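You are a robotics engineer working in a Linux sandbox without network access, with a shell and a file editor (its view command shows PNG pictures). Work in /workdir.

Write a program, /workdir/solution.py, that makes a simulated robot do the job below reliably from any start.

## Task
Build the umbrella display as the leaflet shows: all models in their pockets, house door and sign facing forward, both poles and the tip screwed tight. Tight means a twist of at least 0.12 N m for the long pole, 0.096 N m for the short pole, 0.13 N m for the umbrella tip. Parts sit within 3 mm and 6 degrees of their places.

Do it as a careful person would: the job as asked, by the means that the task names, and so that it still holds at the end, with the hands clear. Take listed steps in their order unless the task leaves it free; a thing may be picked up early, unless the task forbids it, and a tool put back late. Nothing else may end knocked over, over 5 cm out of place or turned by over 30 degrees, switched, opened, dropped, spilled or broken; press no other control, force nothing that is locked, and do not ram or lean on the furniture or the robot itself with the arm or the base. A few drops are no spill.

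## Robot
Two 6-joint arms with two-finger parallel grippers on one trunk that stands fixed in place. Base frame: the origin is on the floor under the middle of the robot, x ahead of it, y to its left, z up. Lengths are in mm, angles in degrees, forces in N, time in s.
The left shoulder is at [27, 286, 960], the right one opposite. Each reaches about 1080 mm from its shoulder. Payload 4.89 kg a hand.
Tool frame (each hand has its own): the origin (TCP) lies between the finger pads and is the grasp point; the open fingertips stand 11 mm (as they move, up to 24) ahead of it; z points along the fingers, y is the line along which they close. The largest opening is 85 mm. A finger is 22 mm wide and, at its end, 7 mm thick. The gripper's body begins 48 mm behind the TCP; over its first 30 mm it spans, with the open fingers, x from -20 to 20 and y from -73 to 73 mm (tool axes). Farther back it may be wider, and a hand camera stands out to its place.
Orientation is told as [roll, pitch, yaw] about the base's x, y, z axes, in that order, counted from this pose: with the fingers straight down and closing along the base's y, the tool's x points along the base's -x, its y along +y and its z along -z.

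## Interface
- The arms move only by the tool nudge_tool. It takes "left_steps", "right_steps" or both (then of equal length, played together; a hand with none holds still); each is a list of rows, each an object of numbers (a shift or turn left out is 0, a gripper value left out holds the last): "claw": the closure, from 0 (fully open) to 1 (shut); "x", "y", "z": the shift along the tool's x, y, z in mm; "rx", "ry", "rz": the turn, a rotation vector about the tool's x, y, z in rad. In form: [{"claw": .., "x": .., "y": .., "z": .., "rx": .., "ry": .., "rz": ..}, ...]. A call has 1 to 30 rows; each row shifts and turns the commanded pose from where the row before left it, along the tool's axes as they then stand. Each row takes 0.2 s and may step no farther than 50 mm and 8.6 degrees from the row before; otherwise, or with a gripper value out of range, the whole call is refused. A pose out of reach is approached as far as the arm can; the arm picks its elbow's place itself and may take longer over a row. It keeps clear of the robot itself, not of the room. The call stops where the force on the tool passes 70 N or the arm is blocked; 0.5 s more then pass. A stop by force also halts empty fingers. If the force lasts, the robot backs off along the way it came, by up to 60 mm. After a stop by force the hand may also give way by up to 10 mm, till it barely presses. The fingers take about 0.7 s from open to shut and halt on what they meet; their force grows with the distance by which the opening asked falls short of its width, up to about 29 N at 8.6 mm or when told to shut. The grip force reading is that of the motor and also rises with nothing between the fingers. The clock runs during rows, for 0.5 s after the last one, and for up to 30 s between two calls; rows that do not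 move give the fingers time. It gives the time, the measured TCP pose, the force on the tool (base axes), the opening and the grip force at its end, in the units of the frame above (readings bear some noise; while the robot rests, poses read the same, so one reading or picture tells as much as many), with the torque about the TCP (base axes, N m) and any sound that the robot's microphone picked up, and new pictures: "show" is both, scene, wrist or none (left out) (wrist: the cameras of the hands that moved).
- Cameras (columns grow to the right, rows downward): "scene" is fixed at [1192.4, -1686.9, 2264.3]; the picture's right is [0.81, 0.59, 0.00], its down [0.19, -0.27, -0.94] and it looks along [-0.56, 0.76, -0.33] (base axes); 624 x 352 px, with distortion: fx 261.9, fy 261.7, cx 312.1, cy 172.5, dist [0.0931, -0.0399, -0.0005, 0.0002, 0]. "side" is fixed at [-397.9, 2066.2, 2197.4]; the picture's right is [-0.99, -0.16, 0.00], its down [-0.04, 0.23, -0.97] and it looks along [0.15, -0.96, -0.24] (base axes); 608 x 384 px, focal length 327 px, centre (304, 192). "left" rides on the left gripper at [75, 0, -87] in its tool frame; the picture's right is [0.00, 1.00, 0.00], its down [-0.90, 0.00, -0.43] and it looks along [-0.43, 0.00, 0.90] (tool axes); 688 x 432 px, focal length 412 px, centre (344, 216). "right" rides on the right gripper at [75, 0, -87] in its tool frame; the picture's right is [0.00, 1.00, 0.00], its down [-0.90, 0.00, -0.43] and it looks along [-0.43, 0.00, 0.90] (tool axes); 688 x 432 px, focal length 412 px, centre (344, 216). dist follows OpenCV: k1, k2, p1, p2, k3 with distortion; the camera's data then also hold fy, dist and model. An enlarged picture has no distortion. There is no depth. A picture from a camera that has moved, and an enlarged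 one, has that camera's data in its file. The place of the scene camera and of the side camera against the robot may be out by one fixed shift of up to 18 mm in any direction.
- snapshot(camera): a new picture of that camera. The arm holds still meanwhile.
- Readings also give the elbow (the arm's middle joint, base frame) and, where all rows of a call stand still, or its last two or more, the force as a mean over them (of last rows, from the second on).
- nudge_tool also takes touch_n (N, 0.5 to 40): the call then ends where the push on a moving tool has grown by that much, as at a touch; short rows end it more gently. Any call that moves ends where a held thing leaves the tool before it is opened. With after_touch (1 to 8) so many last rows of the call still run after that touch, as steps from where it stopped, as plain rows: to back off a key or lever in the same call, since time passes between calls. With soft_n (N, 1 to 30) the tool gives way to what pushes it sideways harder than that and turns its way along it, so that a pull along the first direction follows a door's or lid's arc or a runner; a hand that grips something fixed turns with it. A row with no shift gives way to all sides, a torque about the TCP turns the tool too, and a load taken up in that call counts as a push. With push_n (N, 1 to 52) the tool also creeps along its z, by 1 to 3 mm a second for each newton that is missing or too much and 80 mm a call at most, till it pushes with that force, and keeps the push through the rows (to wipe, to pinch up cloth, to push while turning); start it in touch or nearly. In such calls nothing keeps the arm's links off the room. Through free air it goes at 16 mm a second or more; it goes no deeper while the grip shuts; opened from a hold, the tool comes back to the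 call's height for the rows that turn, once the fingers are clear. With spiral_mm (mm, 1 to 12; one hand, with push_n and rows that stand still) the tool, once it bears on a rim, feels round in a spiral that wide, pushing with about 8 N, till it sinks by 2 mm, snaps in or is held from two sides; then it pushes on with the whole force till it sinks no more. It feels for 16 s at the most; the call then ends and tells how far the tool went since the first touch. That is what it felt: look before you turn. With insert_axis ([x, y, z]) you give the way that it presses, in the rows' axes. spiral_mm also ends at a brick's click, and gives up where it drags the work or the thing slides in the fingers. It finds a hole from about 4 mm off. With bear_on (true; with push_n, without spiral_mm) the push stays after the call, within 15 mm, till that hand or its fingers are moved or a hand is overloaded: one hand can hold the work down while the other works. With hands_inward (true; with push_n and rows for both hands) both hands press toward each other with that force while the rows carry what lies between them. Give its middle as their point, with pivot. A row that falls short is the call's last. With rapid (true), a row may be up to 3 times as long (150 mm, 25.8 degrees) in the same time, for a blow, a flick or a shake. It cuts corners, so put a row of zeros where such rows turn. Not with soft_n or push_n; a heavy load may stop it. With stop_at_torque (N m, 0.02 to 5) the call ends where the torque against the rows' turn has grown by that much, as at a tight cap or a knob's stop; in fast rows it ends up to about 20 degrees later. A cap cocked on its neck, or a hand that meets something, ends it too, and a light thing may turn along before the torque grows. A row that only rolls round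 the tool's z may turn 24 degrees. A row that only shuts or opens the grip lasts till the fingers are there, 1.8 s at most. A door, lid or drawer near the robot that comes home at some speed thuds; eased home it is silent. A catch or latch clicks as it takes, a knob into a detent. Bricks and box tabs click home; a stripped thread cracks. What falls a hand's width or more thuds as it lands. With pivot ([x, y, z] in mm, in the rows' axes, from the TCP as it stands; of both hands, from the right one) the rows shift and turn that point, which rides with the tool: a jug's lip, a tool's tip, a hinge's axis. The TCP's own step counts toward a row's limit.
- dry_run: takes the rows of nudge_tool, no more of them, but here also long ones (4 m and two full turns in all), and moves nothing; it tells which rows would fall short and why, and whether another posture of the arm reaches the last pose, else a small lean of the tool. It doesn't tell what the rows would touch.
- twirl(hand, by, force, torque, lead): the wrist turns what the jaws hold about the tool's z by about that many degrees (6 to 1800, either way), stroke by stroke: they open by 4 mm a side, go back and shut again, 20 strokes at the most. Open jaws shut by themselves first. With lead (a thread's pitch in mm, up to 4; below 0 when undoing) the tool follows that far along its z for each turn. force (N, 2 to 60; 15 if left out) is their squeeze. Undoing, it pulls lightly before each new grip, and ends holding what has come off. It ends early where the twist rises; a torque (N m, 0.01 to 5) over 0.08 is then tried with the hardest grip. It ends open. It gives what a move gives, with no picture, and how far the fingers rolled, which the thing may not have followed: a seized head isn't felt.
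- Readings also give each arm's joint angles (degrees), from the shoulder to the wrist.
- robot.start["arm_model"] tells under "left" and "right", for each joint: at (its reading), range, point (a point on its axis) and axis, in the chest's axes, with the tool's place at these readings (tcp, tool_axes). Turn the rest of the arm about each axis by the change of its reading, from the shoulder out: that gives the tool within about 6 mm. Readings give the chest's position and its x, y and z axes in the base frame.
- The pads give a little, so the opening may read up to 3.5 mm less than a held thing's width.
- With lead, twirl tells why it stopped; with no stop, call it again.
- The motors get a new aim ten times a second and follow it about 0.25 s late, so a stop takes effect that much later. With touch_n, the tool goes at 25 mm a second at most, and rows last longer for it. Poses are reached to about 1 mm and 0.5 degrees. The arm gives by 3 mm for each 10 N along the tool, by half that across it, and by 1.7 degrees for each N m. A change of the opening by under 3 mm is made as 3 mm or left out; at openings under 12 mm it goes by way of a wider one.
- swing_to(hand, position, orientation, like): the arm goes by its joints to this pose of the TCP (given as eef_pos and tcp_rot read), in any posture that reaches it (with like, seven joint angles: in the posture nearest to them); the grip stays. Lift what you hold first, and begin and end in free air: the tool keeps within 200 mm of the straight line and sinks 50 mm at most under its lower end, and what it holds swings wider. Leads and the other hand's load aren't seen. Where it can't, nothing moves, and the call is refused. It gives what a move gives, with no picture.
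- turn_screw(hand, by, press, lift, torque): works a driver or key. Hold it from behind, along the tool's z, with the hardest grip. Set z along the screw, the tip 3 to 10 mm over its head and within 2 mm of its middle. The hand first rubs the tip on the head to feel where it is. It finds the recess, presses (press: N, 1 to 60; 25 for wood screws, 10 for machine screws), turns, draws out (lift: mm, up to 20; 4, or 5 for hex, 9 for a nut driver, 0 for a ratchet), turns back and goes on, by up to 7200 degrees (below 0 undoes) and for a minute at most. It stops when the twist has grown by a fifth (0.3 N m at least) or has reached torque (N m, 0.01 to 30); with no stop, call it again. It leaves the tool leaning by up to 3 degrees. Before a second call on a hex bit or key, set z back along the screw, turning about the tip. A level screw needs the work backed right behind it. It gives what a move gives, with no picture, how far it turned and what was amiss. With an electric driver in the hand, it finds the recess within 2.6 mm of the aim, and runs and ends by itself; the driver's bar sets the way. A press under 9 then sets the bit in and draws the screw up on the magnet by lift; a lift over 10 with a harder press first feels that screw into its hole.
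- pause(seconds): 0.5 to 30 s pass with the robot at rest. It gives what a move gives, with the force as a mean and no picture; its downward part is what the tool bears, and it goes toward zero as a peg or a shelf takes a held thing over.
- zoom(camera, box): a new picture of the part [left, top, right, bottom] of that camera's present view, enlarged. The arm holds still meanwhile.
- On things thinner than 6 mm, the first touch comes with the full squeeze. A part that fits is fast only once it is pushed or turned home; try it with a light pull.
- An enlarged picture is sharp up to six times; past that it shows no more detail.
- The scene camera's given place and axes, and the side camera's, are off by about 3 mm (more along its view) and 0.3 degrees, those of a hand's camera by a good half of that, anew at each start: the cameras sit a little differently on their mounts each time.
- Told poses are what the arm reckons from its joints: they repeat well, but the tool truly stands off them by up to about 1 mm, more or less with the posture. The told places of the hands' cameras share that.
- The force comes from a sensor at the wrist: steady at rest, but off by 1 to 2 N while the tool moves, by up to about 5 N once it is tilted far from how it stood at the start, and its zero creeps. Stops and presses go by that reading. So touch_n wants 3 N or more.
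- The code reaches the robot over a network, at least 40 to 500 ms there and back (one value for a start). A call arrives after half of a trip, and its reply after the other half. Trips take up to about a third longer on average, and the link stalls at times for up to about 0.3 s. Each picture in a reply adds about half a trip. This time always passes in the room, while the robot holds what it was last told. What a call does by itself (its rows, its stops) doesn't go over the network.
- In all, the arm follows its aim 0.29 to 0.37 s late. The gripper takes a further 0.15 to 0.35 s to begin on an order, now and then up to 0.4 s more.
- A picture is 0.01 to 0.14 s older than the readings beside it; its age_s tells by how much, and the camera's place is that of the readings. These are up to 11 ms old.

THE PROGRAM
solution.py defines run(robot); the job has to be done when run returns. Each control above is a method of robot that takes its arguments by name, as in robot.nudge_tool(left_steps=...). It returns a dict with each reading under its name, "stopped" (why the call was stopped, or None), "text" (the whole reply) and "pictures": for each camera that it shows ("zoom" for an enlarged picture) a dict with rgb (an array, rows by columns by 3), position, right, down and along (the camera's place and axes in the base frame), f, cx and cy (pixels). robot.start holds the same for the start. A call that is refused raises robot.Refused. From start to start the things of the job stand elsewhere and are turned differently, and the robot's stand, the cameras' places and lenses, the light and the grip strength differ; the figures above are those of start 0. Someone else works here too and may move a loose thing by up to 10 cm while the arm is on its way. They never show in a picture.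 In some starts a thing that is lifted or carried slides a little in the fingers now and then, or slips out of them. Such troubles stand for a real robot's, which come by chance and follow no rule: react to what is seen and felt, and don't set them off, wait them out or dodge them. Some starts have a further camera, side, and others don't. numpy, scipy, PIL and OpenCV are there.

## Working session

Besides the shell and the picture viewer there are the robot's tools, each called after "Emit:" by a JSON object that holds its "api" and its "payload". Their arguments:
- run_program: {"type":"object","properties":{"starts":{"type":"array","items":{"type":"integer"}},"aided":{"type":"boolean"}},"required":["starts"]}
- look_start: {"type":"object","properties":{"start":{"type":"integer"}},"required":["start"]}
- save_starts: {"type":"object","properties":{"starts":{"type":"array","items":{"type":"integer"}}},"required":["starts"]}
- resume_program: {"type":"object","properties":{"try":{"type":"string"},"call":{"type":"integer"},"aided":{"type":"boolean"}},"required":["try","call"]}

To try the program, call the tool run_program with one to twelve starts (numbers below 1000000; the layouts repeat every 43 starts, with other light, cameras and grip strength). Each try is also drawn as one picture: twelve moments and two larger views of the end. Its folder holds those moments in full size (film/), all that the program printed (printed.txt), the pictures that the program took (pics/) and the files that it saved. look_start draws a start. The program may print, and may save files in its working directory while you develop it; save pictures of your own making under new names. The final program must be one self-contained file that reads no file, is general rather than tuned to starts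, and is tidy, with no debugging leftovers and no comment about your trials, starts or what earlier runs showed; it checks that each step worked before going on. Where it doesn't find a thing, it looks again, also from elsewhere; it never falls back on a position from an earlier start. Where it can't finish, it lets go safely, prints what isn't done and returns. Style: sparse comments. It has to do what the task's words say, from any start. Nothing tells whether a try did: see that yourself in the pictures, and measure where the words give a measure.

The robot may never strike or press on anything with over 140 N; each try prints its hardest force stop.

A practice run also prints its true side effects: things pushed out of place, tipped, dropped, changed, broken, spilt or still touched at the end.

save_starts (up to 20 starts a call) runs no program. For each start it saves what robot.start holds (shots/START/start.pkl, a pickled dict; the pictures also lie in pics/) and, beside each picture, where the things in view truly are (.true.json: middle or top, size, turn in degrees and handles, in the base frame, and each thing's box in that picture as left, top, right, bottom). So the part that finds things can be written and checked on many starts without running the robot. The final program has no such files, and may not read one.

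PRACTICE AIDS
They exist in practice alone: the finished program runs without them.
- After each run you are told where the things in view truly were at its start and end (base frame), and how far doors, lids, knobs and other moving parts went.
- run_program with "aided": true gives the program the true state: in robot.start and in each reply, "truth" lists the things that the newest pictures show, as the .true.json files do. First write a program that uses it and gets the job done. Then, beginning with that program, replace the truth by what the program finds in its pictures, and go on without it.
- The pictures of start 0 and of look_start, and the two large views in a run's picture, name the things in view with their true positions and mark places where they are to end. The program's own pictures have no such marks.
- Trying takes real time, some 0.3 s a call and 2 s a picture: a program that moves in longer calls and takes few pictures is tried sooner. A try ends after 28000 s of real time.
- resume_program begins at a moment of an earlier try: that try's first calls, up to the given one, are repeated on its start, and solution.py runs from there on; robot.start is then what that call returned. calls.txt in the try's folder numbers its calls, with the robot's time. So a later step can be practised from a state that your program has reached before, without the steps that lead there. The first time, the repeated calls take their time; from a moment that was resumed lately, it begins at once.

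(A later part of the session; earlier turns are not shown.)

View /workdir/runs/044_start209/film.png

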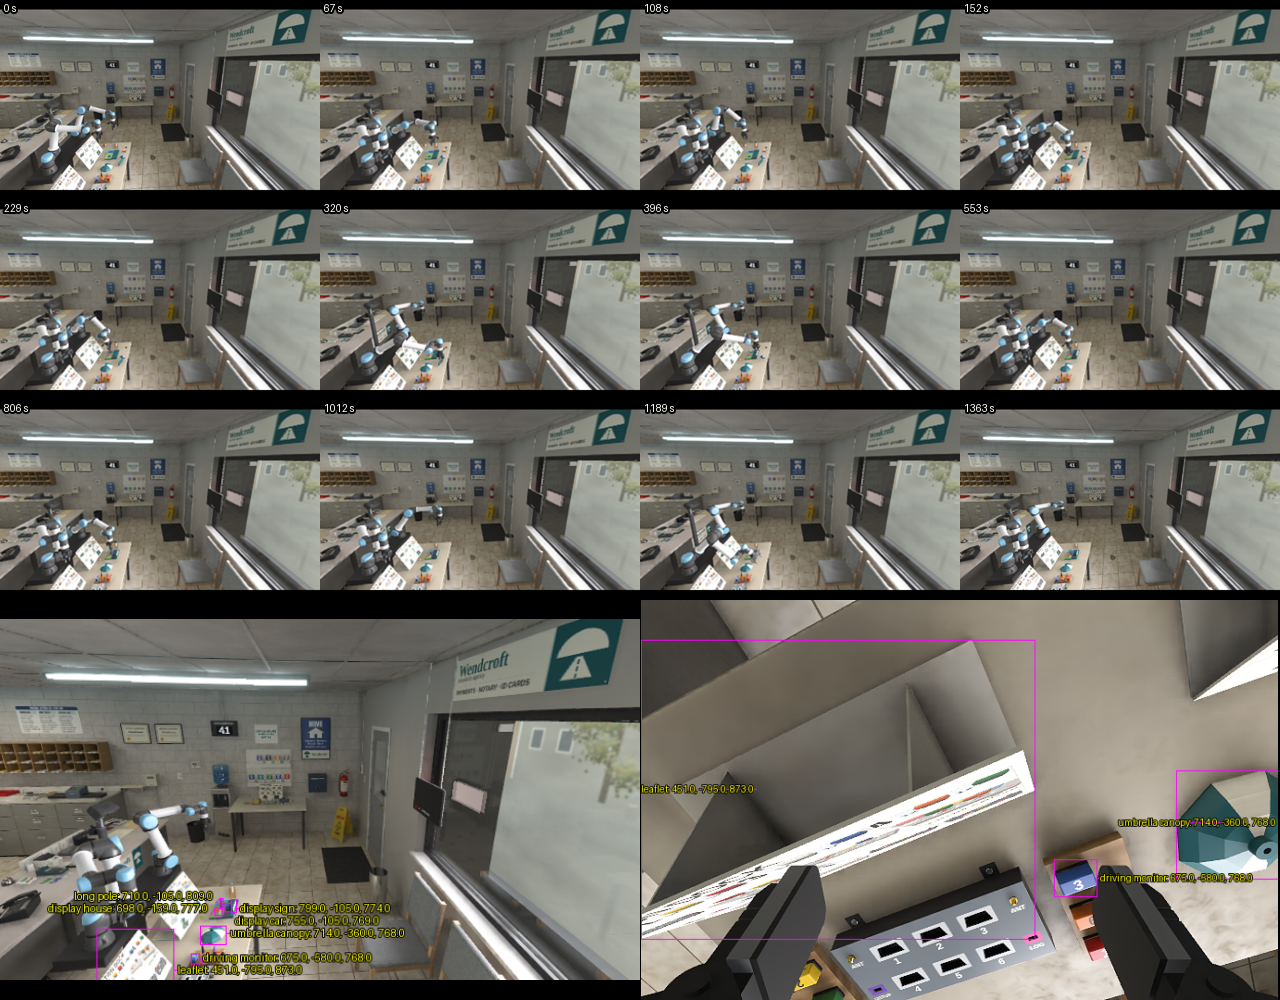

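```bash
cd /workdir; ls; md5sum solution.py final_candidate_1.py; wc -l src/*; ls runs | tail -15
```

```text
__pycache__
brief.sh
build.sh
dev
final_candidate_1.py
mont.py
pics
runs
shots
show.sh
solution.py
src
src_022
src_025
src_027
src_031
src_037
src_041
start0
tab.py
2f52456643437ba4768bdf4d1464c284  solution.py
2f52456643437ba4768bdf4d1464c284  final_candidate_1.py
   96 src/a_head.py
  123 src/b_shapes.py
  138 src/b_things.py
  214 src/c_vision.py
  228 src/c_world.py
  127 src/d_arm.py
  172 src/e_plan.py
  731 src/f_job.py
 1829 total
043_start40
043_start41
043_start42
044_start118
044_start120
044_start123
044_start126
044_start128
044_start166
044_start209
044_start75
044_start77
044_start80
044_start83
044_start85
```

```bash
cd /workdir; cat src/f_job.py
```

```text
# ---------------------------------------------------------------- the job

LENS = np.array([75.0, 0, -87])
TIGHT = 0.16  # N m, above what any of the threads needs
ATTEMPTS = 16
SHADE = 135  # mm round the stud in which the canopy keeps the hand from the table
PECKS = [(0, 0), (1.3, 0), (-1.3, 0), (0.6, 1.2), (-0.6, -1.2), (-0.6, 1.2), (0.6, -1.2),
         (2.6, 0), (-2.6, 0), (0, 2.3), (0, -2.3), (4, 0), (-4, 0)]  # mm along and across the line of sight


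class Job:
    def __init__(self, robot):
        self.robot = robot
        self.arms = self.left, self.right = Arm(robot, 'left'), Arm(robot, 'right')
        self.base, self.board = make_base(), make_board()
        self.models, self.umbrella = make_models(), make_umbrella()
        self.parts = self.models + self.umbrella
        self.base.fixed = True
        self.leaflet, self.neighbour = make_surroundings()
        self.kit = [self.base, self.board, *self.parts]
        self.things = [*self.kit, self.leaflet, self.neighbour]
        self.clutter = np.zeros(MAP_SIZE, bool)
        self.table_top = self.current = self.seen_from_above = None
        self.rooms, self.misses = {}, 0

    def scene(self, *without):
        loads = [(arm.load.model, arm.at @ arm.hold) for arm in self.arms if arm.load and arm.load not in without]
        return [(t.model, t.pose) for t in self.things if t.pose is not None and t not in without] + loads

    def room(self, *without):
        placed = [t for t in self.things if t.pose is not None and t not in without]
        key = tuple((t.name, t.pose.round(2).tobytes()) for t in placed)
        if key not in self.rooms:
            self.rooms = {key: Room([(t.model, t.pose) for t in placed], self.clutter)}
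        return self.rooms[key]

    # ---- moving

    def travel(self, arm, goal):
        way = route(arm, self.room(), goal)
        if way is None:
            raise Trouble('no clear way for the %s hand' % arm.hand)
        stopped = arm.follow(way)
        if stopped:
            raise Trouble(stopped)

    def park(self, arm):
        home = shift(400, 620 * arm.side, 1100) @ turn('z', 25 * arm.side) @ DOWN
        if gap(arm.at, home) > 10:
            self.travel(arm, home)

    def go(self, arm, goal):
        self.park(self.right if arm is self.left else self.left)
        self.travel(arm, goal)

    def rise(self, arm, height=HOVER):
        reachable = [h for h in (height, height * 0.7, height * 0.4) if arm.joints(shift(z=h) @ arm.aim, 4) is not None]
        stopped = arm.line(shift(z=max(reachable, default=20)) @ arm.aim, 10)
        if stopped not in (None, FELL_SHORT):
            raise Trouble(stopped)

    def let_go(self, arm):
        part = arm.load
        part.pose, arm.load = arm.at @ arm.hold, None
        arm.grip(arm.grip_width + 6)
        self.rise(arm)

    # ---- looking

    def snap(self, arm):
        return View(self.robot.snapshot(camera=arm.hand)['pictures'][arm.hand], arm)

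    def look(self, arm, part=None):
        """A new view; things other than the part that it shows to have moved are found again."""
        view = self.snap(arm)
        self.track_base(view)
        for thing in [self.board, *self.parts]:
            if thing is part or thing.fixed or thing.pose is None:
                continue
            others = self.scene(thing)
            score, shown = agreement([view], thing.model, thing.pose, others)
            if shown > 0.6 and score < 0.15:
                score, T = search(thing, [view], others, self.hints(thing))
                if score > GOOD + 0.1:
                    thing.pose = T
        return view

    def hints(self, thing):
        poses = [] if thing.pose is None else [thing.pose]
        if thing is self.current:
            poses += self.seats(thing)[:1]
        if thing.pegged and self.board.pose is not None:
            poses += [self.board.pose @ shift(x, 0, 10) for x in (-PEG_STEP, 0, PEG_STEP)]
        return poses

    def stack(self):
        return [self.base] + [part for part in self.umbrella if part.fixed]

    def move_base(self, T):
        move = T @ inv(self.base.pose)
        for thing in self.things:
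            if thing.fixed:
                thing.pose = twist(untwist(move @ thing.pose))

    def level_base(self, T):
        self.move_base(shift(*T[:2, 3], TABLE) @ turn('z', heading(T)))

    def fit_base(self, views, reaches=(4, 2, 1, 0.6), arm=None):
        """Fits the base and the stack on its stud to the views; returns how well each view bears that out."""
        stack = self.stack()
        self.level_base(self.base.pose)
        spread = (5, 5, 0.3, 0.1, 0.1, 3) if arm else (4, 4, 0.7, 0.2, 0.2, 3)
        own = [(t.model, t.pose) for t in stack]
        self.move_base(align(views, own, self.scene(*stack), self.base.pose, spread, reaches, arm) @ self.base.pose)
        seen = [[agreement([view], t.model, t.pose, self.scene(t)) for t in stack if t.wide] for view in views]
        return [max((score for score, shown in row if shown > 0.2), default=None) for row in seen]

    def track_base(self, view):
        """Follows the base, which stands loose, as far as the view shows it."""
        before = self.base.pose
        score, = self.fit_base([view])
        if score is not None and score < 0.3:
            found, T = search(self.base, [view], self.scene(*[t for t in self.things if t.fixed]))
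            if found > 0.3:
                self.level_base(T)
                score, = self.fit_base([view])
        if score is None or score < 0.3:
            self.move_base(before)
        if score is not None and score < 0.15:
            raise BaseLost('the base is not where it was')

    def sweep(self, round_):
        """Views of the whole work top; later rounds look from other sides."""
        views = []
        stations = (320, 480, 640, 800) if round_ == 0 else (780, 620, 460)
        for x, (arm, y) in product(stations, ((self.left, 280), (self.right, -110))):
            yaw = (0, 100, -100)[round_ % 3]
            self.travel(arm, shift(x, y + 60 * arm.side * (round_ > 0), 1080) @ turn('z', yaw) @ DOWN)
            views.append(self.snap(arm))
        return views

    def calibrate(self, arm):
        """Finds how the camera truly sits on the hand, from views all round the base."""
        for _ in range(3):
            options = list(vantages(arm, self.room(), self.base.pose[:3, 3] + (0, 0, BASE_TOP), 180, (0, 15, 30, 45)))
            views = []
            for T in sorted(diverse(options, 6), key=lambda T: arm.joints(T)[5]):
                self.go(arm, T)
                views.append(self.snap(arm))
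            before = arm.lens_fix
            scores = [s or 0 for s in self.fit_base(views, (8, 4, 2, 1, 0.6, 0.6), arm)]
            if len(scores) > 2 and min(scores) > 0.12 and np.median(scores) > 0.35:
                arm.calibrated, self.seen_from_above = True, self.base.pose
                return views
            arm.lens_fix = before
            self.find_base()
        raise Trouble('the camera could not be calibrated')

    def find_base(self):
        others = self.scene(*[t for t in self.things if t.fixed])
        views = []
        for round_ in range(3):
            views += self.sweep(round_)
            for arm in self.arms:
                if arm.table_colour is None:
                    arm.table_colour = np.median([v.rgb[:300:4, ::4] for v in views if v.arm is arm], axis=(0, 1, 2))
            score, T = search(self.base, views, others)
            if score > 0.25:
                if self.base.pose is None:
                    self.base.pose = T
                self.level_base(T)
                return views
        raise Trouble('the base was not found')

    def survey(self):
        views = self.find_base()
        own = [(self.base.model, self.base.pose)]
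        for arm in self.arms:
            its_views = [v for v in views if v.arm is arm]
            align(its_views, own, [], self.base.pose, (1, 1, 0.1, 0.1, 0.1, 0.3), (8, 4, 2, 1), arm)
        self.leaflet.pose = find_leaflet(views, self.base.pose, self.scene())
        self.neighbour.pose = self.base.pose
        for thing in sorted([self.board, *self.parts], key=lambda t: -t.model.radius):
            self.find(thing, views, 0.3)
        self.clutter, self.rooms = find_clutter(views, self.scene()), {}
        corners = np.vstack([apply(t.pose, t.model.corners) for t in self.kit if t.pose is not None])
        self.table_top = cv2.convexHull((corners[:, 1::-1] - MAP_ORIGIN[::-1]).astype(np.int32))
        self.calibrate(self.left)

    def find(self, thing, views, least):
        """Searches the views for the thing, upright first; its pose is taken over if it scores more than least."""
        others, hints = self.scene(thing), self.hints(thing)

        def loosened(score, T):
            if T is None:
                return score, T
            free, U = refine(thing, T, views, others, LEANING)
            return (free, U) if free > score + (angle(T, U) / 100 - 0.02 if len(views) == 2 else 0.1) else (score, T)

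        score, T = loosened(*search(thing, views, others, hints))
        if len(thing.rests) > 1 and (score < 0.65 or T[2, 2] < 0.95 or thing.model.radius < 20):
            score, T = best_of((score, T), loosened(*search(thing, views, others, hints, thing.rests)))
        if score < 0.65 and thing is self.current:
            propped = loosened(*search(thing, views, others, (), thing.props, LEANING))
            score, T = propped if propped[0] > score + 0.1 else (score, T)
        if score > 0 and thing.torque and T[2, 2] < 0.85:
            score, T = best_of((score, T), loosened(*refine(thing, thing.flipped(T), views, others)))
        if score > least:
            thing.pose = T
        return score

    def view_of(self, part, stand_off, earlier):
        """Takes a view of the part from the best side that the earlier views have not used."""
        centre = apply(part.pose, part.model.centre)
        targets = apply(part.pose, part.skin[::max(len(part.skin) // 50, 1)])
        others, options = self.scene(part), []
        for arm in self.arms:
            for lean, T in vantages(arm, self.room(), centre, stand_off):
                eye = apply(T, LENS)
                distances = norm(targets - eye)
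                hidden = (cast(eye, (targets - eye) / distances[:, None], others)[0] < distances - 1).mean()
                cost = lean / 15 + 6 * hidden + angle(T, arm.at) / 200 + gap(T, arm.at) / 600 + 1.5 * (arm.side < 0)
                cost += sum(max(0, 3 - norm(eye - v.lens[:3, 3]) / 50) for v in earlier)
                if part.two_faced:
                    cost -= 6 * min(abs((centre - eye) @ part.pose[:3, Y]) / norm(centre - eye), 0.55)
                options.append((cost, arm, T))
        if not options:
            if stand_off > 350:
                raise Trouble('no camera gets a view of the %s' % part.name)
            return self.view_of(part, stand_off + 50, earlier)
        _, arm, T = min(options, key=lambda o: o[0])
        self.go(arm, T)
        if arm.width < 80:
            arm.grip(85)
        return self.look(arm, part)

    def inspect(self, part):
        """Looks till two near views agree on the part's pose, wherever it has got to."""
        near = 75 + part.model.radius * 0.8
        for round_ in range(4):
            views, seen, misses = [], [], 0
            while part.pose is not None and len(views) < 8 and misses < 4:
                stand_off, before = 260 if misses == 2 else near, part.pose
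                views.append(self.view_of(part, stand_off, views[-3:]))
                pair = [*seen[-1:], views[-1]]
                if seen and self.find(part, pair, GOOD) > GOOD and self.sure(part, pair):
                    return pair
                if self.find(part, views[-1:], 0.35) <= 0.35:
                    misses += 1
                elif gap(before, part.pose) > 60 or stand_off > near:
                    seen, misses = [], 0
                else:
                    seen.append(views[-1])
            part.pose = None
            if round_ < 3:
                self.find(part, self.sweep(round_), 0.3)
        raise Stuck('the %s was not found' % part.name)

    def sure(self, part, views):
        others = self.scene(part)
        if min(agreement([view], part.model, part.pose, others)[0] for view in views) < 0.33:
            return False
        if part.torque and part.pose[2, 2] < 0.85:
            ends = [refine(part, T, views, others)[0] for T in (part.pose, part.flipped(part.pose))]
            return ends[0] > ends[1] + 0.03
        return not part.two_faced or facing(part, part.pose, views, others) > 35

    def fit_hold(self, arm, view, move, spread, reaches):
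        """Agreement and hold that fit the view, from the present hold moved about the pads; z is up."""
        part, across = arm.load, view.tool[:3, Y]
        ahead = np.cross(across, UP) / norm(np.cross(across, UP))
        pads = apply(view.tool, (0, 0, fingertip(arm.width) - 8))
        frame = pose(pads, np.column_stack([ahead, across, np.cross(ahead, across)]))
        others, start = self.scene(part), frame @ move @ inv(frame) @ view.tool @ arm.hold
        T = align([view], [(part.model, start)], others, frame, spread, reaches) @ start
        if not part.period:
            T = T @ turn('z', -heading(inv(start) @ T))
        return agreement([view], part.model, T, others)[0], inv(view.tool) @ T

    def check_hold(self, arm):
        """Measures the load anew: sideways always, as the fingers have play, else if it has slid.
        Returns the new view, or None if the load is not to be made out in it."""
        part, view = arm.load, self.look(arm)
        if abs(arm.width - arm.grip_width) > 3:
            raise Trouble('the %s has slipped from its grip' % part.name)

        def best(moves, spread, reaches):
            trials = [self.fit_hold(arm, view, move, spread, reaches) for move in moves]
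            return max(trials, key=lambda t: t[0] - gap(t[1], arm.hold) / 100 - angle(t[1], arm.hold) / 100)

        still = stayed(arm.hold_view, view, part.model, arm.hold) > 0.6
        before = agreement([view], part.model, view.tool @ arm.hold, self.scene(part))[0]
        score, hold = best([shift(y=y) for y in (0, 1.3, -1.3)], (0.03, 1, 0.03, 0.4, 0.03, 0.03), (2, 1.2, 0.6, 0.6))
        if score > before - 0.03:
            arm.hold, before = hold, score
        if not still:
            moves = [shift(z=z) @ turn('y', a) for z, a in product((0, -4, -8, 4), (0, -7, 7))]
            score, hold = best(moves, (0.12, 0.4, 3, 0.5, 2, 5), (4, 2, 1, 0.6, 0.6))
            if score > max(before + 0.1 + angle(hold, arm.hold) / 100, 0.4):
                arm.hold, arm.hold_view = hold, view
            elif before < 0.08:
                return None
        return view

    def seat_shift(self, view, sight):
        """How far the base and its topmost stud stand beside their reckoned place.
        A level view can't tell how far off they are, so there the last look from above counts."""
< truncated lines 310-401 >
...lf.misses += 1
            self.take(part, plan)
            self.misses = 0
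            if direct:
                self.insert(plan.arm, part)
            else:
                self.set_down(plan.arm, [plan.goal])

    def drag(self, part):
        """Draws a part that the fingers can't get round away from its neighbours."""
        arm, T, move = plan_drag(self.arms, self.room(part), part)
        arm.grip(0)
        self.go(arm, shift(z=HOVER) @ T)
        if not arm.toward(shift(z=6) @ T, 4, touch_n=5) and self.lower(arm, 12):
            arm.line(move @ arm.aim, 2, push_n=5, insert_axis=arm.downward())
            arm.resync()
        self.rise(arm)

    def follow_up(self, part, pick, views):
        """The pick pose put right by new views of the part."""
        score, T = refine(part, part.pose, views, self.scene(part), (3, 3, 0.4, 0.5, 0.5, 4))
        if score < 0.3 or gap(T, part.pose) > 6:
            raise Trouble('the %s has moved' % part.name)
        move = T @ inv(part.pose)
        centre = apply(part.pose, part.model.centre)
        part.pose = T
        return pose(apply(move, centre)) @ turn('z', heading(move)) @ pose(-centre) @ pick

    def take(self, part, plan):
        arm, pick, part.pose = plan.arm, plan.pick, plan.lying
        ideal = inv(pick) @ part.pose
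        top = apply(part.pose, part.model.corners)[:, 2].max()
        height = max(top + 8 - (pick @ shift(z=fingertip(plan.grip.width)))[2, 3], 30)
        arm.grip(plan.opening)
        self.go(arm, shift(z=min(height, HOVER)) @ pick)
        pick = self.follow_up(part, pick, [self.look(arm, part)])
        arm.toward(shift(z=arm.at[2, 3] - pick[2, 3]) @ pick, 5)
        if arm.toward(pick, 4, touch_n=6):
            if arm.at[2, 3] - pick[2, 3] > 2:
                raise Trouble('the fingers met something on the way to the %s' % part.name)
            pick = shift(z=arm.at[2, 3] + 1 - pick[2, 3]) @ pick
        view = self.look(arm, part)
        better = self.follow_up(part, pick, [view])
        arm.settle(shift(*(better - pick)[:2, 3]) @ pick)
        arm.grip(0)
        if not -4.5 < arm.width - plan.grip.width < 3:
            arm.grip(plan.opening)
            raise Trouble('the fingers did not shut on the %s as they should' % part.name)
        slip = untwist(inv(arm.at) @ levelled(part, part.pose) @ inv(ideal)) * (1, 0, 1, 0, 1, 0)
        arm.load, arm.hold, arm.grip_width, part.pose = part, twist(slip) @ ideal, arm.width, None
        arm.lay, arm.hold_view = pose(rot=plan.lying[:3, :3]), self.snap(arm)
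        arm.hold = self.fit_hold(arm, arm.hold_view, np.eye(4), (1, 0.8, 0.12, 0.2, 0.3, 1), (2.5, 1.5, 0.8, 0.6))[1]
        self.rise(arm, 30)

    def lower(self, arm, depth, force=4, step=1.2):
        """Lowers the hand by that much or to a touch; returns whether it touched."""
        return arm.line(shift(z=-depth) @ arm.aim, step, touch_n=force)

    def ease(self, arm, free):
        """Gives way to what pushes on the hand, but for a light bearing."""
        for _ in range(4):
            push = arm.force - free
            push[2] = max(push[2] - 2, 0)
            if norm(push) < 2:
                return
            arm.line(pose(push * (0.17, 0.17, 0.22)) @ arm.aim, 1)

    def is_caught(self, arm, free):
        """Whether the load is held from both sides, as by a stud in its bore."""
        middle, pushes = arm.aim, []
        for side in (1, -1):
            arm.line(middle @ shift(y=2 * side), 1, rest=3)
            pushes.append((free - arm.force) @ middle[:3, Y] * side)
        arm.line(middle, 1)
        return min(pushes) > 1 and sum(pushes) > 3.5

    def bring(self, arm, goals, height):
        """Brings the load over the best of the goals and measures it there; returns that goal's index."""
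        part = arm.load
        for _ in range(3):
            roll = arm.joints(arm.aim, 4)
            options = goals()
            goal = placing(arm, self.room(), part, arm.hold, arm.grip_width, options, 0 if roll is None else roll[5])[1]
            if goal is None:
                raise Trouble('the %s can not be set down as it is held' % part.name)
            index = next(i for i, G in enumerate(options) if G is goal)
            over = shift(z=height) @ goal @ inv(arm.hold)
            self.go(arm, self.beside(arm, over) if part.wide and height > 40 else over)
            self.check_hold(arm)
            now = shift(z=height) @ goals()[index] @ inv(arm.hold)
            if gap(now, over) < 5 and angle(now, over) < 3:
                if gap(arm.at, now) > 20:
                    self.travel(arm, now)
                return index
        raise Trouble('the %s keeps moving' % part.name)

    def beside(self, arm, T):
        """A pose near T from which the camera sees the base past a wide load."""
        options = [T @ shift(y=side) for side in (150, -150)]
        options = [U for U in options if arm.joints(U) is not None and route(arm, self.room(), U)
                   and self.room().above(apply(U @ arm.hold, arm.load.skin), 25, 10)]
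        return min(options, key=lambda U: gap(U, arm.at), default=T)

    def set_down(self, arm, goals):
        goal = goals[self.bring(arm, lambda: goals, 25)]
        free = arm.force
        if not arm.toward(shift(z=5) @ goal @ inv(arm.hold), 4, touch_n=5):
            self.lower(arm, 12)
        self.ease(arm, free)
        self.let_go(arm)

    def insert(self, arm, part):
        """Sets the load into its place, feeling along the line of sight, where one camera is least sure."""
        index = self.bring(arm, lambda: self.seats(part), part.entry + 22)

        def over(height):
            return shift(z=height) @ self.seats(part)[index] @ inv(arm.hold)

        arm.toward(over(part.entry + 20), 5)
        sight = (apply(over(0), arm.hold[:3, 3]) - apply(over(0), LENS)) * (1, 1, 0)
        sight /= norm(sight)
        for along, across in PECKS:
            aside = pose(sight * along + np.cross(UP, sight) * across)
            if arm.toward(aside @ over(part.entry + 7), 3, touch_n=5):
                raise Trouble('the %s met something above its place' % part.name)
            view = self.check_hold(arm)
            if view is None:
                raise Trouble('the %s is not seen in the hand' % part.name)
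            arm.settle(aside @ self.seat_shift(view, sight) @ over(part.entry + 3), arm.hold[:3, 3])
            free = arm.force
            if self.sink(arm, part, lambda: arm.at[2, 3] - over(0)[2, 3], free):
                self.ease(arm, free)
                if part.stacked and part.period:
                    self.true_up(arm, self.seats(part)[index])
                self.let_go(arm)
                return
            arm.line(shift(z=over(part.entry + 6)[2, 3] - arm.at[2, 3]) @ arm.aim, 3)
        raise Trouble('the %s does not go in' % part.name)

    def sink(self, arm, part, short, free):
        """Lowers the load from just above its place; returns whether it went in."""
        if part.torque:
            self.lower(arm, short() + 5, 3, 0.5)
            self.ease(arm, free)
            return self.is_caught(arm, free)
        self.lower(arm, short() + 6)
        if short() > 2:
            self.lower(arm, short() + 4, 9)
            self.ease(arm, free)
        if 2 < short() < part.entry - 4:
            arm.press(8, 2)
            self.ease(arm, free)
        return short() < 2.8 or part.entry - short() > 7

    def true_up(self, arm, goal):
        """Turns the load about its stud to face as the goal does."""
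        self.check_hold(arm)
        T = arm.at @ arm.hold
        error = heading(inv(T) @ goal)
        if abs(error) > 1.2:
            arm.toward(T @ turn('z', error) @ inv(arm.hold))

    def screw(self, part):
        """Takes hold of a part that stands on its thread, from straight above, and tightens it."""
        grip, room = part.grips[0], self.room(part)
        above = max(self.offset(part, part.pose)[1], 0)
        reach = shift(z=above - THREAD_RUN + grip.point[2] - grip.depths[0] + fingertip(grip.width)) @ DOWN
        for arm in self.arms:
            goal = placing(arm, room, part, inv(reach), grip.width + 6, self.seats(part))[1]
            if goal is not None:
                break
        else:
            raise Trouble('no hand reaches over the %s' % part.name)
        spot = inv(self.base.pose) @ goal @ reach
        arm.grip(grip.width + 14)
        self.go(arm, shift(z=HOVER) @ goal @ reach)
        self.look(arm, part)
        arm.toward(shift(z=HOVER - 2) @ self.base.pose @ spot, 5)
        if arm.toward(self.base.pose @ spot, 4, touch_n=5):
            raise Trouble('the fingers met something beside the %s' % part.name)
        arm.settle(self.base.pose @ spot)
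        arm.grip(0)
        if abs(arm.width - grip.width) > 4:
            arm.grip(grip.width + 14)
            raise Trouble('the fingers did not find the %s' % part.name)
        part.tight = self.twirl(arm, part) or self.twirl(arm, part)
        part.pose = self.base.pose @ part.seat
        arm.grip(grip.width + 14)
        self.rise(arm)

    def twirl(self, arm, part):
        """Screws the part on by some three turns; returns whether a twist that is tight enough ended that."""
        reply = arm.read(self.robot.twirl(hand=arm.hand, by=1020, force=15, torque=part.torque, lead=PITCH))
        arm.aim = arm.at.copy()
        why = reply['stopped'] or ''
        reached = re.search(r'about ([\d.]+) N m', why)
        return 'torque asked for' in why or bool(reached and float(reached[1]) >= TIGHT)

    def recover(self):
        """Gets the hands free and clear after a trouble."""
        for arm in self.arms:
            arm.resync()
            if arm.load and arm.width < arm.grip_width - 8:
                part, arm.load = arm.load, None
                part.pose = arm.at @ arm.hold
                if gap(part.pose, self.seats(part)[0]) > 15:
                    part.pose = shift(*part.pose[:2, 3], support(part.pose[:3, 3], self.scene(part)))
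            if arm.at[2, 3] < 1000:
                self.rise(arm)
            if arm.load:
                arm.grip_width = arm.width
                self.put_down(arm)

    def put_down(self, arm):
        """Lays the load on free table in any way that its hold allows."""
        part = arm.load
        goals = self.stopovers(part, part.rests + [part.on_table(arm.lay)], 2)
        for lift in (0, 4, 10, 20):
            raised = [shift(z=lift) @ goal for goal in goals]
            if placing(arm, self.room(), part, arm.hold, arm.grip_width, raised)[1] is not None:
                break
        self.set_down(arm, raised)

    def advance(self, part):
        """Looks at the part and takes the next step that it needs; returns whether it needed none."""
        views = self.inspect(part)
        if self.is_home(part) and (part.tight or not part.torque):
            self.fit_base(views)
            part.fixed, self.seen_from_above = True, self.base.pose
            if part.stacked:
                seat = self.base.pose @ part.seat
                part.pose = seat @ turn('z', heading(inv(seat) @ part.pose))
        elif self.is_on_thread(part):
            self.screw(part)
        else:
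            self.transfer(part, *self.choose(part))
        return part.fixed

    def withdraw(self, part):
        """Looks at the part and moves it away from the stud; returns whether it was away already."""
        self.inspect(part)
        if not self.is_shaded(part):
            return True
        self.transfer(part, self.plan_stopover(part), False)
        return False

    def persist(self, step, part):
        """Repeats the step, recovering from troubles, till it is done; returns whether it is."""
        self.current, trouble, patience, done = part, None, ATTEMPTS, False
        while patience > 0 and not done:
            patience -= 1
            try:
                if trouble:
                    self.recover()
                if isinstance(trouble, BaseLost):
                    self.find_base()
                trouble = None
                done = step(part)
            except (Trouble, self.robot.Refused) as why:
                print('%s: %s' % (part.name, why))
                trouble = why
                patience -= 4 * isinstance(why, Stuck)
        if trouble:
            self.recover()
        return done

    def install(self, part):
        return part.fixed or self.persist(self.advance, part)

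    def review(self, parts):
        """Looks at the display from three sides; a part not seen in its place no longer counts as done."""
        views = []
        for _ in range(3):
            views.append(self.view_of(self.base, 200, views))
        for part in parts:
            if part.fixed:
                others = self.scene(part)
                score, shown = agreement(views, part.model, part.pose, others)
                better, T = refine(part, part.pose, views, others)
                beside, _, _, spin = self.offset(part, T)
                in_place = beside < 3 and min(spin, 180 - spin) < 6 if better > GOOD else score > 0.2
                part.fixed = in_place or shown < 0.5

    def crown(self, canopy, tip):
        """Puts on the canopy and the tip; the canopy comes off again if the tip has got under it."""
        for round_ in range(2):
            if self.is_shaded(tip):
                self.persist(self.withdraw, tip)
            if not self.install(canopy) or self.install(tip):
                return
            if round_ == 0 and self.is_shaded(tip) and tip.pose[2, 3] < canopy.pose[2, 3]:
                canopy.fixed = False
                self.persist(self.withdraw, canopy)

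    def build(self):
        """The leaflet's steps in order; the models are checked before the canopy covers them, and at the end."""
        self.survey()
        *stem, canopy, tip = self.umbrella
        for round_ in range(2):
            for part in self.models + stem:
                if not self.install(part) and part.stacked:
                    return
            if round_ == 0:
                self.review(self.models)
        self.crown(canopy, tip)
        standing = [part for part in self.models if part.fixed]
        self.review(self.parts)
        for part in standing:
            self.install(part)

    def empty_hands(self):
        for arm in self.arms:
            if arm.load:
                arm.resync()
                self.lower(arm, 300, step=5)
                self.let_go(arm)

    def retire(self):
        for arm in self.arms:
            self.park(arm)


def run(robot):
    job = Job(robot)
    for step in (job.build, job.recover, job.empty_hands, job.retire):
        try:
            step()
        except Exception as why:
            print('Stopped:', why)
    missing = [part.name for part in job.parts if not part.fixed]
    print('Not done: ' + ', '.join(missing) if missing else 'The display is built.')
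```

```bash
cd /workdir; sed -n 305,405p src/f_job.py
```

```text
        return view

    def seat_shift(self, view, sight):
        """How far the base and its topmost stud stand beside their reckoned place.
        A level view can't tell how far off they are, so there the last look from above counts."""
        frame = pose(self.base.pose[:3, 3], np.column_stack([sight, np.cross(UP, sight), UP]))
        move = np.eye(4)

        def fitted(things, spread, reaches):
            own = [(t.model, move @ t.pose) for t in things]
            return align([view], own, self.scene(*things), frame, (*spread, 0.01, 0.01, 0.01), reaches) @ move

        if view.lens[2, 2] > -0.6:
            drift = (self.seen_from_above - self.base.pose)[:3, 3]
            move = pose(sight * (drift @ sight) * (norm(drift) < 7))
            move = fitted(self.stack(), (0.05, 2, 0.5), (4, 2, 1, 0.6))
        for pole in [part for part in self.stack() if part.torque][-1:]:
            move = fitted([pole], (0.5, 0.5, 0.1), (1.2, 0.8, 0.6))
        return shift(*move[:2, 3])

    # ---- handling

    def seats(self, part):
        """The poses in which the part may be let go on the base; a thread holds it above its seat."""
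        seat = self.base.pose @ part.seat @ shift(z=THREAD_RUN if part.torque else 0)
        return [seat @ turn('z', yaw + part.lead) for yaw in range(0, 360, part.period or 10)]

    def offset(self, part, T):
        """How far T is beside and above the part's seat, how far it leans and how far it is turned."""
        E = inv(self.base.pose @ part.seat) @ T
        spin = (heading(E) + part.period / 2) % part.period - part.period / 2 if part.period else 0
        return norm(E[:2, 3]), E[2, 3], math.degrees(math.acos(min(E[2, 2], 1))), abs(spin)

    def is_home(self, part):
        beside, above, lean, spin = self.offset(part, part.pose)
        return beside < 2.3 and -3 < above < 2 and lean < 4 and spin < 5.5

    def is_on_thread(self, part):
        beside, above, lean, _ = self.offset(part, part.pose)
        return part.torque and beside < 2.5 and -2 < above < THREAD_RUN + 2.2 and lean < 12

    def is_shaded(self, part):
        return part.pose is not None and self.offset(part, part.pose)[0] < SHADE

    def stopovers(self, part, rests, count):
        """Poses on free table, handy for both arms."""
        free = np.zeros(MAP_SIZE, np.uint8)
        cv2.fillConvexPoly(free, self.table_top, 1)
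        room = cv2.distanceTransform((self.room(part).heights[1] <= TABLE).astype(np.uint8), cv2.DIST_L2, 5)
        reach = norm(part.model.corners - part.model.centre).max()
        x, y = np.mgrid[:MAP_SIZE[0], :MAP_SIZE[1]] + MAP_ORIGIN[:, None, None]
        from_stud = norm(np.dstack([x, y]) - apply(self.base.pose, (0, STUD_Y, 0))[:2])
        cost = np.hypot(x - 520, y - 60) / 8 + np.maximum(reach + 55 - room, 0)
        cost += 3 * np.maximum(SHADE + 25 - from_stud, 0)
        cost[(cv2.distanceTransform(free, cv2.DIST_L2, 5) < 0.6 * reach + 5) | (room < reach + 6)] = np.inf
        goals = []
        for _ in range(count):
            cell = np.unravel_index(cost.argmin(), cost.shape)
            if np.isfinite(cost[cell]):
                for rest, yaw in product(rests, range(0, 360, 30)):
                    middle = apply(rest, part.model.centre)
                    goals.append(shift(x[cell], y[cell], TABLE) @ turn('z', yaw) @ shift(-middle[0], -middle[1]) @ rest)
                cost[np.hypot(x - x[cell], y - y[cell]) < 70] = np.inf
        return goals

    def plan_stopover(self, part):
        """A move to where the part can be taken better: upright if possible, else one turn nearer to that."""
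        room, upright = self.room(part), self.stopovers(part, part.rests[:1] + part.rocks, 2)
        plan = part.name != 'tip' and plan_move(self.arms, room, part, part.pose, upright)
        goals = self.stopovers(part, part.rests[1:], 1)
        while not plan and goals:
            plan = plan_move(self.arms, room, part, part.pose, goals)
            if plan is None:
                break
            if not any(plan_move(self.arms, room, part, plan.goal, onward) for onward in (self.seats(part), upright)):
                goals, plan = [G for G in goals if G is not plan.goal], None
        return plan

    def choose(self, part):
        """The next move for the part, if there is one, and whether it leads straight to its place."""
        plan = plan_move(self.arms, self.room(part), part, part.pose, self.seats(part))
        if plan and plan.cost < (6 if part.rocks else 12):
            return plan, True
        detour = self.plan_stopover(part)
        if plan and not (detour and detour.cost + 3 <= plan.cost):
            return plan, True
        return detour, False

    def transfer(self, part, plan, direct):
        part.tight = False
        if plan is None or self.misses >= 3:
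            self.misses = 0
            self.drag(part)
        elif direct and not plan.arm.calibrated:
            self.calibrate(plan.arm)
        else:
            self.misses += 1
            self.take(part, plan)
            self.misses = 0
            if direct:
                self.insert(plan.arm, part)
```

```bash
cd /workdir; cat src/d_arm.py src/e_plan.py
```

```text
# ---------------------------------------------------------------- arms

UPPER_ARM, FOREARM, SIDE_STEP, WRIST_LINK, HAND_LENGTH = 425.0, 392.2, 133.5, 100.0, 242.0
FELL_SHORT = 'the arm fell short'


class Arm:
    def __init__(self, robot, hand):
        self.robot, self.hand = robot, hand
        self.side = 1 if hand == 'left' else -1
        self.root = np.add(robot.start['chest position'], robot.start['arm_model'][hand]['point'][0])
        self.read(robot.start)
        self.aim = self.at.copy()
        self.lens_fix = np.eye(4)
        self.table_colour, self.calibrated = None, False
        self.load = self.hold = self.hold_view = self.lay = None
        self.grip_width = 0

    def read(self, reply):
        rot = Rotation.from_euler('xyz', reply[self.hand + '_tcp_rot'], degrees=True).as_matrix()
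        self.at = pose(reply[self.hand + '_eef_pos'], rot) @ DOWN
        self.width = reply[self.hand + '_grip_width']
        self.force = np.array(reply[self.hand + '_wrist_force'], float)
        return reply

    def joints(self, T, roll_limit=2.9):
        """Azimuth, shoulder, elbow, wrist pitch, wrist lean and roll for a tool pose; None out of reach."""
        z = T[:3, 2]
        w = T[:3, 3] - HAND_LENGTH * z - self.root
        radius = math.hypot(w[0], w[1])
        if radius < 230:
            return None
        azimuth = math.atan2(w[1], w[0]) + self.side * math.asin(SIDE_STEP / radius)
        out = np.array([math.cos(azimuth), math.sin(azimuth), 0])
        lean = math.asin(np.clip(z[1] * out[0] - z[0] * out[1], -1, 1))
        pitch = math.atan2(-z @ out, -z[2])
        link = out * math.cos(pitch) - UP * math.sin(pitch)
        w = w - WRIST_LINK * link
        far, high = w @ out, w[2]
        c = (far ** 2 + high ** 2 - UPPER_ARM ** 2 - FOREARM ** 2) / (2 * UPPER_ARM * FOREARM)
        if not -0.8 < c < 0.95 or abs(lean) > 1.1 or not -1.75 < pitch < 1.1:
            return None
        elbow = math.acos(c)
        shoulder = math.atan2(far, high) - math.atan2(FOREARM * math.sin(elbow), UPPER_ARM + FOREARM * c)
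        roll = math.atan2(-T[:3, 1] @ link, -T[:3, 0] @ link)
        return np.array([azimuth, shoulder, elbow, pitch, lean, roll]) if abs(roll) < roll_limit else None

    def chain(self, q):
        """Frames at the elbow, the two wrist joints and the TCP."""
        azimuth, shoulder, elbow, pitch, lean, roll = np.degrees(q)
        A = pose(self.root) @ turn('z', azimuth) @ turn('y', shoulder) @ shift(z=UPPER_ARM) @ turn('y', elbow)
        B = A @ shift(0, -self.side * SIDE_STEP, FOREARM) @ turn('y', pitch - shoulder - elbow)
        C = B @ shift(WRIST_LINK) @ turn('x', lean) @ turn('z', roll) @ DOWN
        return A, B, C, C @ shift(z=HAND_LENGTH)

    def links(self, q):
        """Points along the middle of the forearm and the wrist."""
        A, B, C, _ = self.chain(q)
        forearm = apply(A, [(0, 0, FOREARM * k) for k in (0.5, 0.75, 1)])
        return np.vstack([forearm, B[:3, 3], apply(C, [(0, 0, 0), (0, 0, 45)])])

    def arc(self, A, B, step):
        """Poses on the way from A to B by the joints, which never winds the wrist past its stop."""
        qa, qb = self.joints(A, 4), self.joints(B, 4)
        if qa is None or qb is None:
            return None
        probe = [self.chain(qa + (qb - qa) * i / 6)[3] for i in range(7)]
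        n = max(1, *(math.ceil(6.3 * max(gap(a, b) / step, angle(a, b) / 7.5)) for a, b in zip(probe, probe[1:])))
        return [self.chain(qa + (qb - qa) * i / n)[3] for i in range(1, n)] + [B]

    def nudge(self, rows, **options):
        return self.read(self.robot.nudge_tool(**{self.hand + '_steps': rows}, **options))

    def resync(self):
        """Takes up the commanded pose again after a move that ended elsewhere."""
        self.aim = pose(self.at[:3, 3], (self.aim if angle(self.at, self.aim) < 0.8 else self.at)[:3, :3])

    def follow(self, way, rest=1, **options):
        """Runs through the poses; returns why it was stopped, or None."""
        poses = []
        for T in way:
            poses += between(poses[-1] if poses else self.aim, T, 48, 8.4)
        poses += [poses[-1]] * rest
        for i in range(0, len(poses), 30):
            rows, start = [], self.aim
            for T in poses[i:i + 30]:
                rows.append(dict(zip(('x', 'y', 'z', 'rx', 'ry', 'rz'), map(float, untwist(inv(self.aim) @ T)))))
                self.aim = T
            stopped = self.nudge(rows, **options)['stopped']
            if gap(self.at, self.aim) > 5 + gap(start, self.aim) / 60 or angle(self.at, self.aim) > 2.5:
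                stopped = stopped or FELL_SHORT
            if stopped or gap(self.at, self.aim) > 2 and gap(start, self.aim) > 20:
                self.resync()
            if stopped:
                return stopped
        return None

    def line(self, T, step=25, **options):
        return self.follow(between(self.aim, T, step), **options)

    def toward(self, T, step=25, **options):
        """Moves by what still parts the measured pose from T."""
        return self.line(T @ inv(self.at) @ self.aim, step, **options)

    def settle(self, T, point=(0, 0, 0)):
        """Brings a point that rides with the tool as near to its place under T as the arm's coarse steps allow."""
        for tolerance in (0.3, 0.3, 0.4, 0.5, 0.6, 0.7):
            miss, turned = apply(T, point) - apply(self.at, point), angle(self.at, T) > 0.55
            if norm(miss[:2]) < tolerance and abs(miss[2]) < 0.7 and not turned:
                return
            gain = 1 if norm(miss) > 2 else 0.7
            stopped = self.toward(T, 5) if turned else self.line(pose(miss * gain) @ self.aim, 5)
            if stopped:
                raise Trouble(stopped)

    def downward(self):
        return [float(v) for v in -self.at[2, :3]]

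    def press(self, force, spiral):
        """Pushes straight down, feeling round for the way in."""
        self.nudge([{}] * 3, push_n=force, spiral_mm=spiral, insert_axis=self.downward())
        self.resync()

    def grip(self, width):
        self.nudge([{'claw': float(np.clip(1 - width / 85, 0, 1))}])


# ---------------------------------------------------------------- planning

Plan = namedtuple('Plan', 'cost arm grip lying pick opening goal')
CROWDING = {12: 0, 7: 0.2, 4: 0.8, 2: 2.5, 1: 5}  # cost of working with that much clearance
HOVER, DRAG = 45, 20


def takes(part, T):
    """Cost, grip, the part's pose and the tool's pose for each way to take the part at T."""
    T = levelled(part, T)
    for grip in part.grips:
        if grip.axis is not None:
            spins = [0, 180]
        elif abs(T[2, 2]) > 0.85:
            spins = range(0, 360, 15)
        else:
            spins = [math.degrees(math.atan2(T[2, 1], T[2, 0])) + a for a in (0, 180)]
        for spin in spins:
            if grip.axis is None:
                lying, across = T, (T @ turn('z', spin))[:3, Y]
                if not part.period:
                    lying = T @ turn('z', spin)
            else:
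                lying, across = T, T[:3, grip.axis] * (-1 if spin else 1)
            if abs(across[2]) > 0.4:
                continue
            down = across * across[2] - UP
            square = max((s * T[:3, k] for k in range(3) for s in (1, -1)), key=lambda v: v @ down)
            down = square if square @ down > 0.9 and abs(square @ across) < 0.01 else down / norm(down)
            frame = pose(apply(T, grip.point), np.column_stack([np.cross(across, down), across, down]))
            for tilt, (rank, depth) in product(range(-60, 61, 15), enumerate(grip.depths)):
                for side in (0, 4, -4, 8, -8) if tilt or abs(T[2, 2]) < 0.85 else (0,):
                    pick = frame @ turn('y', tilt) @ shift(side, 0, depth - fingertip(grip.width))
                    shallow = max(1.5 - depth - 5 * abs(pick[:3, Z] @ T[:3, Z]), 0) * (grip.axis is None)
                    cost = grip.cost + (lean_of(pick) / 30) ** 2 + rank + (side / 5) ** 2 + 5 * shallow
                    yield cost, grip, lying, pick


def fits(part, hold, width):
    """Whether the shut fingers touch the part only with their pads."""
    points = apply(inv(hold), hand_points(round(width) + 3))
    points = points[norm(points - part.model.centre) < part.model.radius + 2]
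    return all(((points @ s.normals.T + s.offsets).max(1) > 1).all() for s in part.model.solids)


def elbow_room(arm, room, T, width, opening):
    """The clearance of the hand at T, opened that far and free to shut; 0 if it can't get there from above."""
    q = arm.joints(T)
    if q is None or arm.joints(shift(z=HOVER) @ T) is None or not room.above(arm.links(q), 60, 62):
        return 0
    return room.clearance(apply(T @ shift(z=fingertip(width) - fingertip(opening)), hand_points(round(opening))))


def strain(q):
    """The cost of a posture of the wrist."""
    return max(q[3], 0) + q[4] ** 2 + abs(q[5]) / 8


def placing(arm, room, part, hold, width, goals, roll=0):
    """The cheapest of the goal poses for a part held like this, with its cost."""
    options, best = [], (math.inf, None)
    for goal in goals:
        T = goal @ inv(hold)
        q = arm.joints(T) if -T[2, 2] > 0.2 else None
        if q is not None and arm.joints(shift(z=part.entry + 30) @ T) is not None:
            options.append(((lean_of(T) / 30) ** 2 + strain(q) + abs(q[5] - roll) / 8, T, goal))
    for cost, T, goal in sorted(options, key=lambda o: o[0]):
        if cost >= best[0]:
            break
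        cost += CROWDING.get(elbow_room(arm, room, T, width, min(width + 6, 85)), math.inf)
        if cost < best[0]:
            best = cost, goal
    return best


def plan_move(arms, room, part, T, goals):
    """The cheapest way for one hand to take the part at T and set it down at one of the goals."""
    best, fitting, placings = None, {}, {}
    for cost, grip, lying, pick in sorted(takes(part, T), key=lambda t: t[0]):
        if best and cost >= best.cost:
            break
        hold = inv(pick) @ lying
        key = (hold.round(2) + 0.0).tobytes()
        for arm in arms:
            q = arm.joints(pick)
            if q is not None and key not in fitting:
                fitting[key] = fits(part, hold, grip.width)
            if q is None or not fitting[key]:
                continue
            if (arm, key) not in placings:
                placings[arm, key] = placing(arm, room, part, hold, grip.width, goals)
            total = cost + placings[arm, key][0] + strain(q) + 1.5 * (arm.side < 0)
            for play in (7, 4, 2):
                if total + CROWDING[play] >= (best.cost if best else math.inf):
                    break
                opening = min(grip.width + 2 * play + 1, 85)
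                clear = min(elbow_room(arm, room, pick, grip.width, opening), play + 5 * (play == 7))
                if clear and (not best or total + CROWDING[clear] < best.cost):
                    best = Plan(total + CROWDING[clear], arm, grip, lying, pick, opening, placings[arm, key][1])
    return best


def plan_drag(arms, room, part):
    """An arm, its pose with the shut fingertips on the part, and a shift that draws the part into the open."""
    points, spot = apply(part.pose, part.skin), apply(part.pose, part.anchor)
    spot[2] = points[norm(points[:, :2] - spot[:2]) < 9, 2].max()
    level = max(points[:, 2].min(), TABLE)
    free = cv2.distanceTransform((room.heights[1] < level + 4).astype(np.uint8), cv2.DIST_L2, 5)

    def openness(course):
        way = [points + turn('z', course)[:3, X] * DRAG * k for k in (0.3, 0.6, 1)]
        return np.sqrt(np.minimum(free[map_cells(np.vstack(way))], 40)).mean()

    for lean, course in product((0, 30), sorted(range(0, 360, 15), key=openness)[:-7:-1]):
        move = pose(turn('z', course)[:3, X] * DRAG)
        for ahead, roll, arm in product((0, 3), (0, 180, 90, 270), arms):
            tips = pose(spot) @ turn('z', course) @ shift(ahead) @ turn('y', lean)
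            T = tips @ shift(z=fingertip(0)) @ turn('z', roll) @ DOWN
            if elbow_room(arm, room, T, 0, 0) and elbow_room(arm, room, move @ T, 0, 0):
                return arm, T, move
    raise Stuck('no hand can take the %s' % part.name)


def route(arm, room, goal):
    """Poses that take the hand and its load to the goal, as low as is safely clear; None if there are none."""
    points = hand_points(round(min(arm.width, 85)))[::3]
    if arm.load:
        points = np.vstack([points, apply(arm.hold, arm.load.skin)])

    def raised(T, level):
        T = shift(z=max(level - T[2, 3], 0)) @ T
        inward = (arm.root - T[:3, 3]) * (1, 1, 0)
        nearer = (pose(inward / norm(inward) * d) @ T for d in range(0, 150, 10))
        return next((U for U in nearer if arm.joints(U, 4) is not None), T)

    def clear(T):
        q = arm.joints(T, 4)
        return q is not None and room.above(apply(T, points), 25, 18) and room.above(arm.links(q), 60, 75)

    lowest = min(arm.aim[2, 3], goal[2, 3])
    for level in np.arange(lowest if arm.load else max(lowest, TABLE + 125), 1250, 10 if arm.load else 20):
        A, B = raised(arm.aim, level), raised(goal, level)
        arc = arm.arc(A, B, 32 if arm.load else 46)
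        if arc and clear(A) and all(map(clear, arc)):
            up, down = between(arm.aim, A, 25), between(B, goal, 20)
            return up * (gap(arm.aim, A) > 0.1) + arc + down * (gap(B, goal) > 0.1)
    return None


def vantages(arm, room, centre, stand_off, leans=(0, 20, 40)):
    """Lean and pose for each way in which the arm can look at the point."""
    outward = math.degrees(math.atan2(*(centre - arm.root)[1::-1]))
    for lean, yaw in product(leans, range(-150, 151, 15)):
        T = pose(centre) @ turn('z', outward) @ turn('y', -lean) @ turn('z', yaw) @ DOWN @ shift(22, 0, -stand_off)
        q = arm.joints(T)
        if q is not None and room.above(apply(T, hand_points(85)[::3]), 25, 20) and room.above(arm.links(q), 60, 80):
            yield lean, T


def diverse(options, count):
    """That many poses out of the vantages, as unlike each other as can be."""
    chosen = [T for _, T in options[:1]]

    def novelty(option):
        lean, T = option
        return min(angle(T, U) + 2 * abs(lean - lean_of(U)) for U in chosen) - lean

    while 0 < len(chosen) < count:
        chosen.append(max(options, key=novelty)[1])
    return chosen
```

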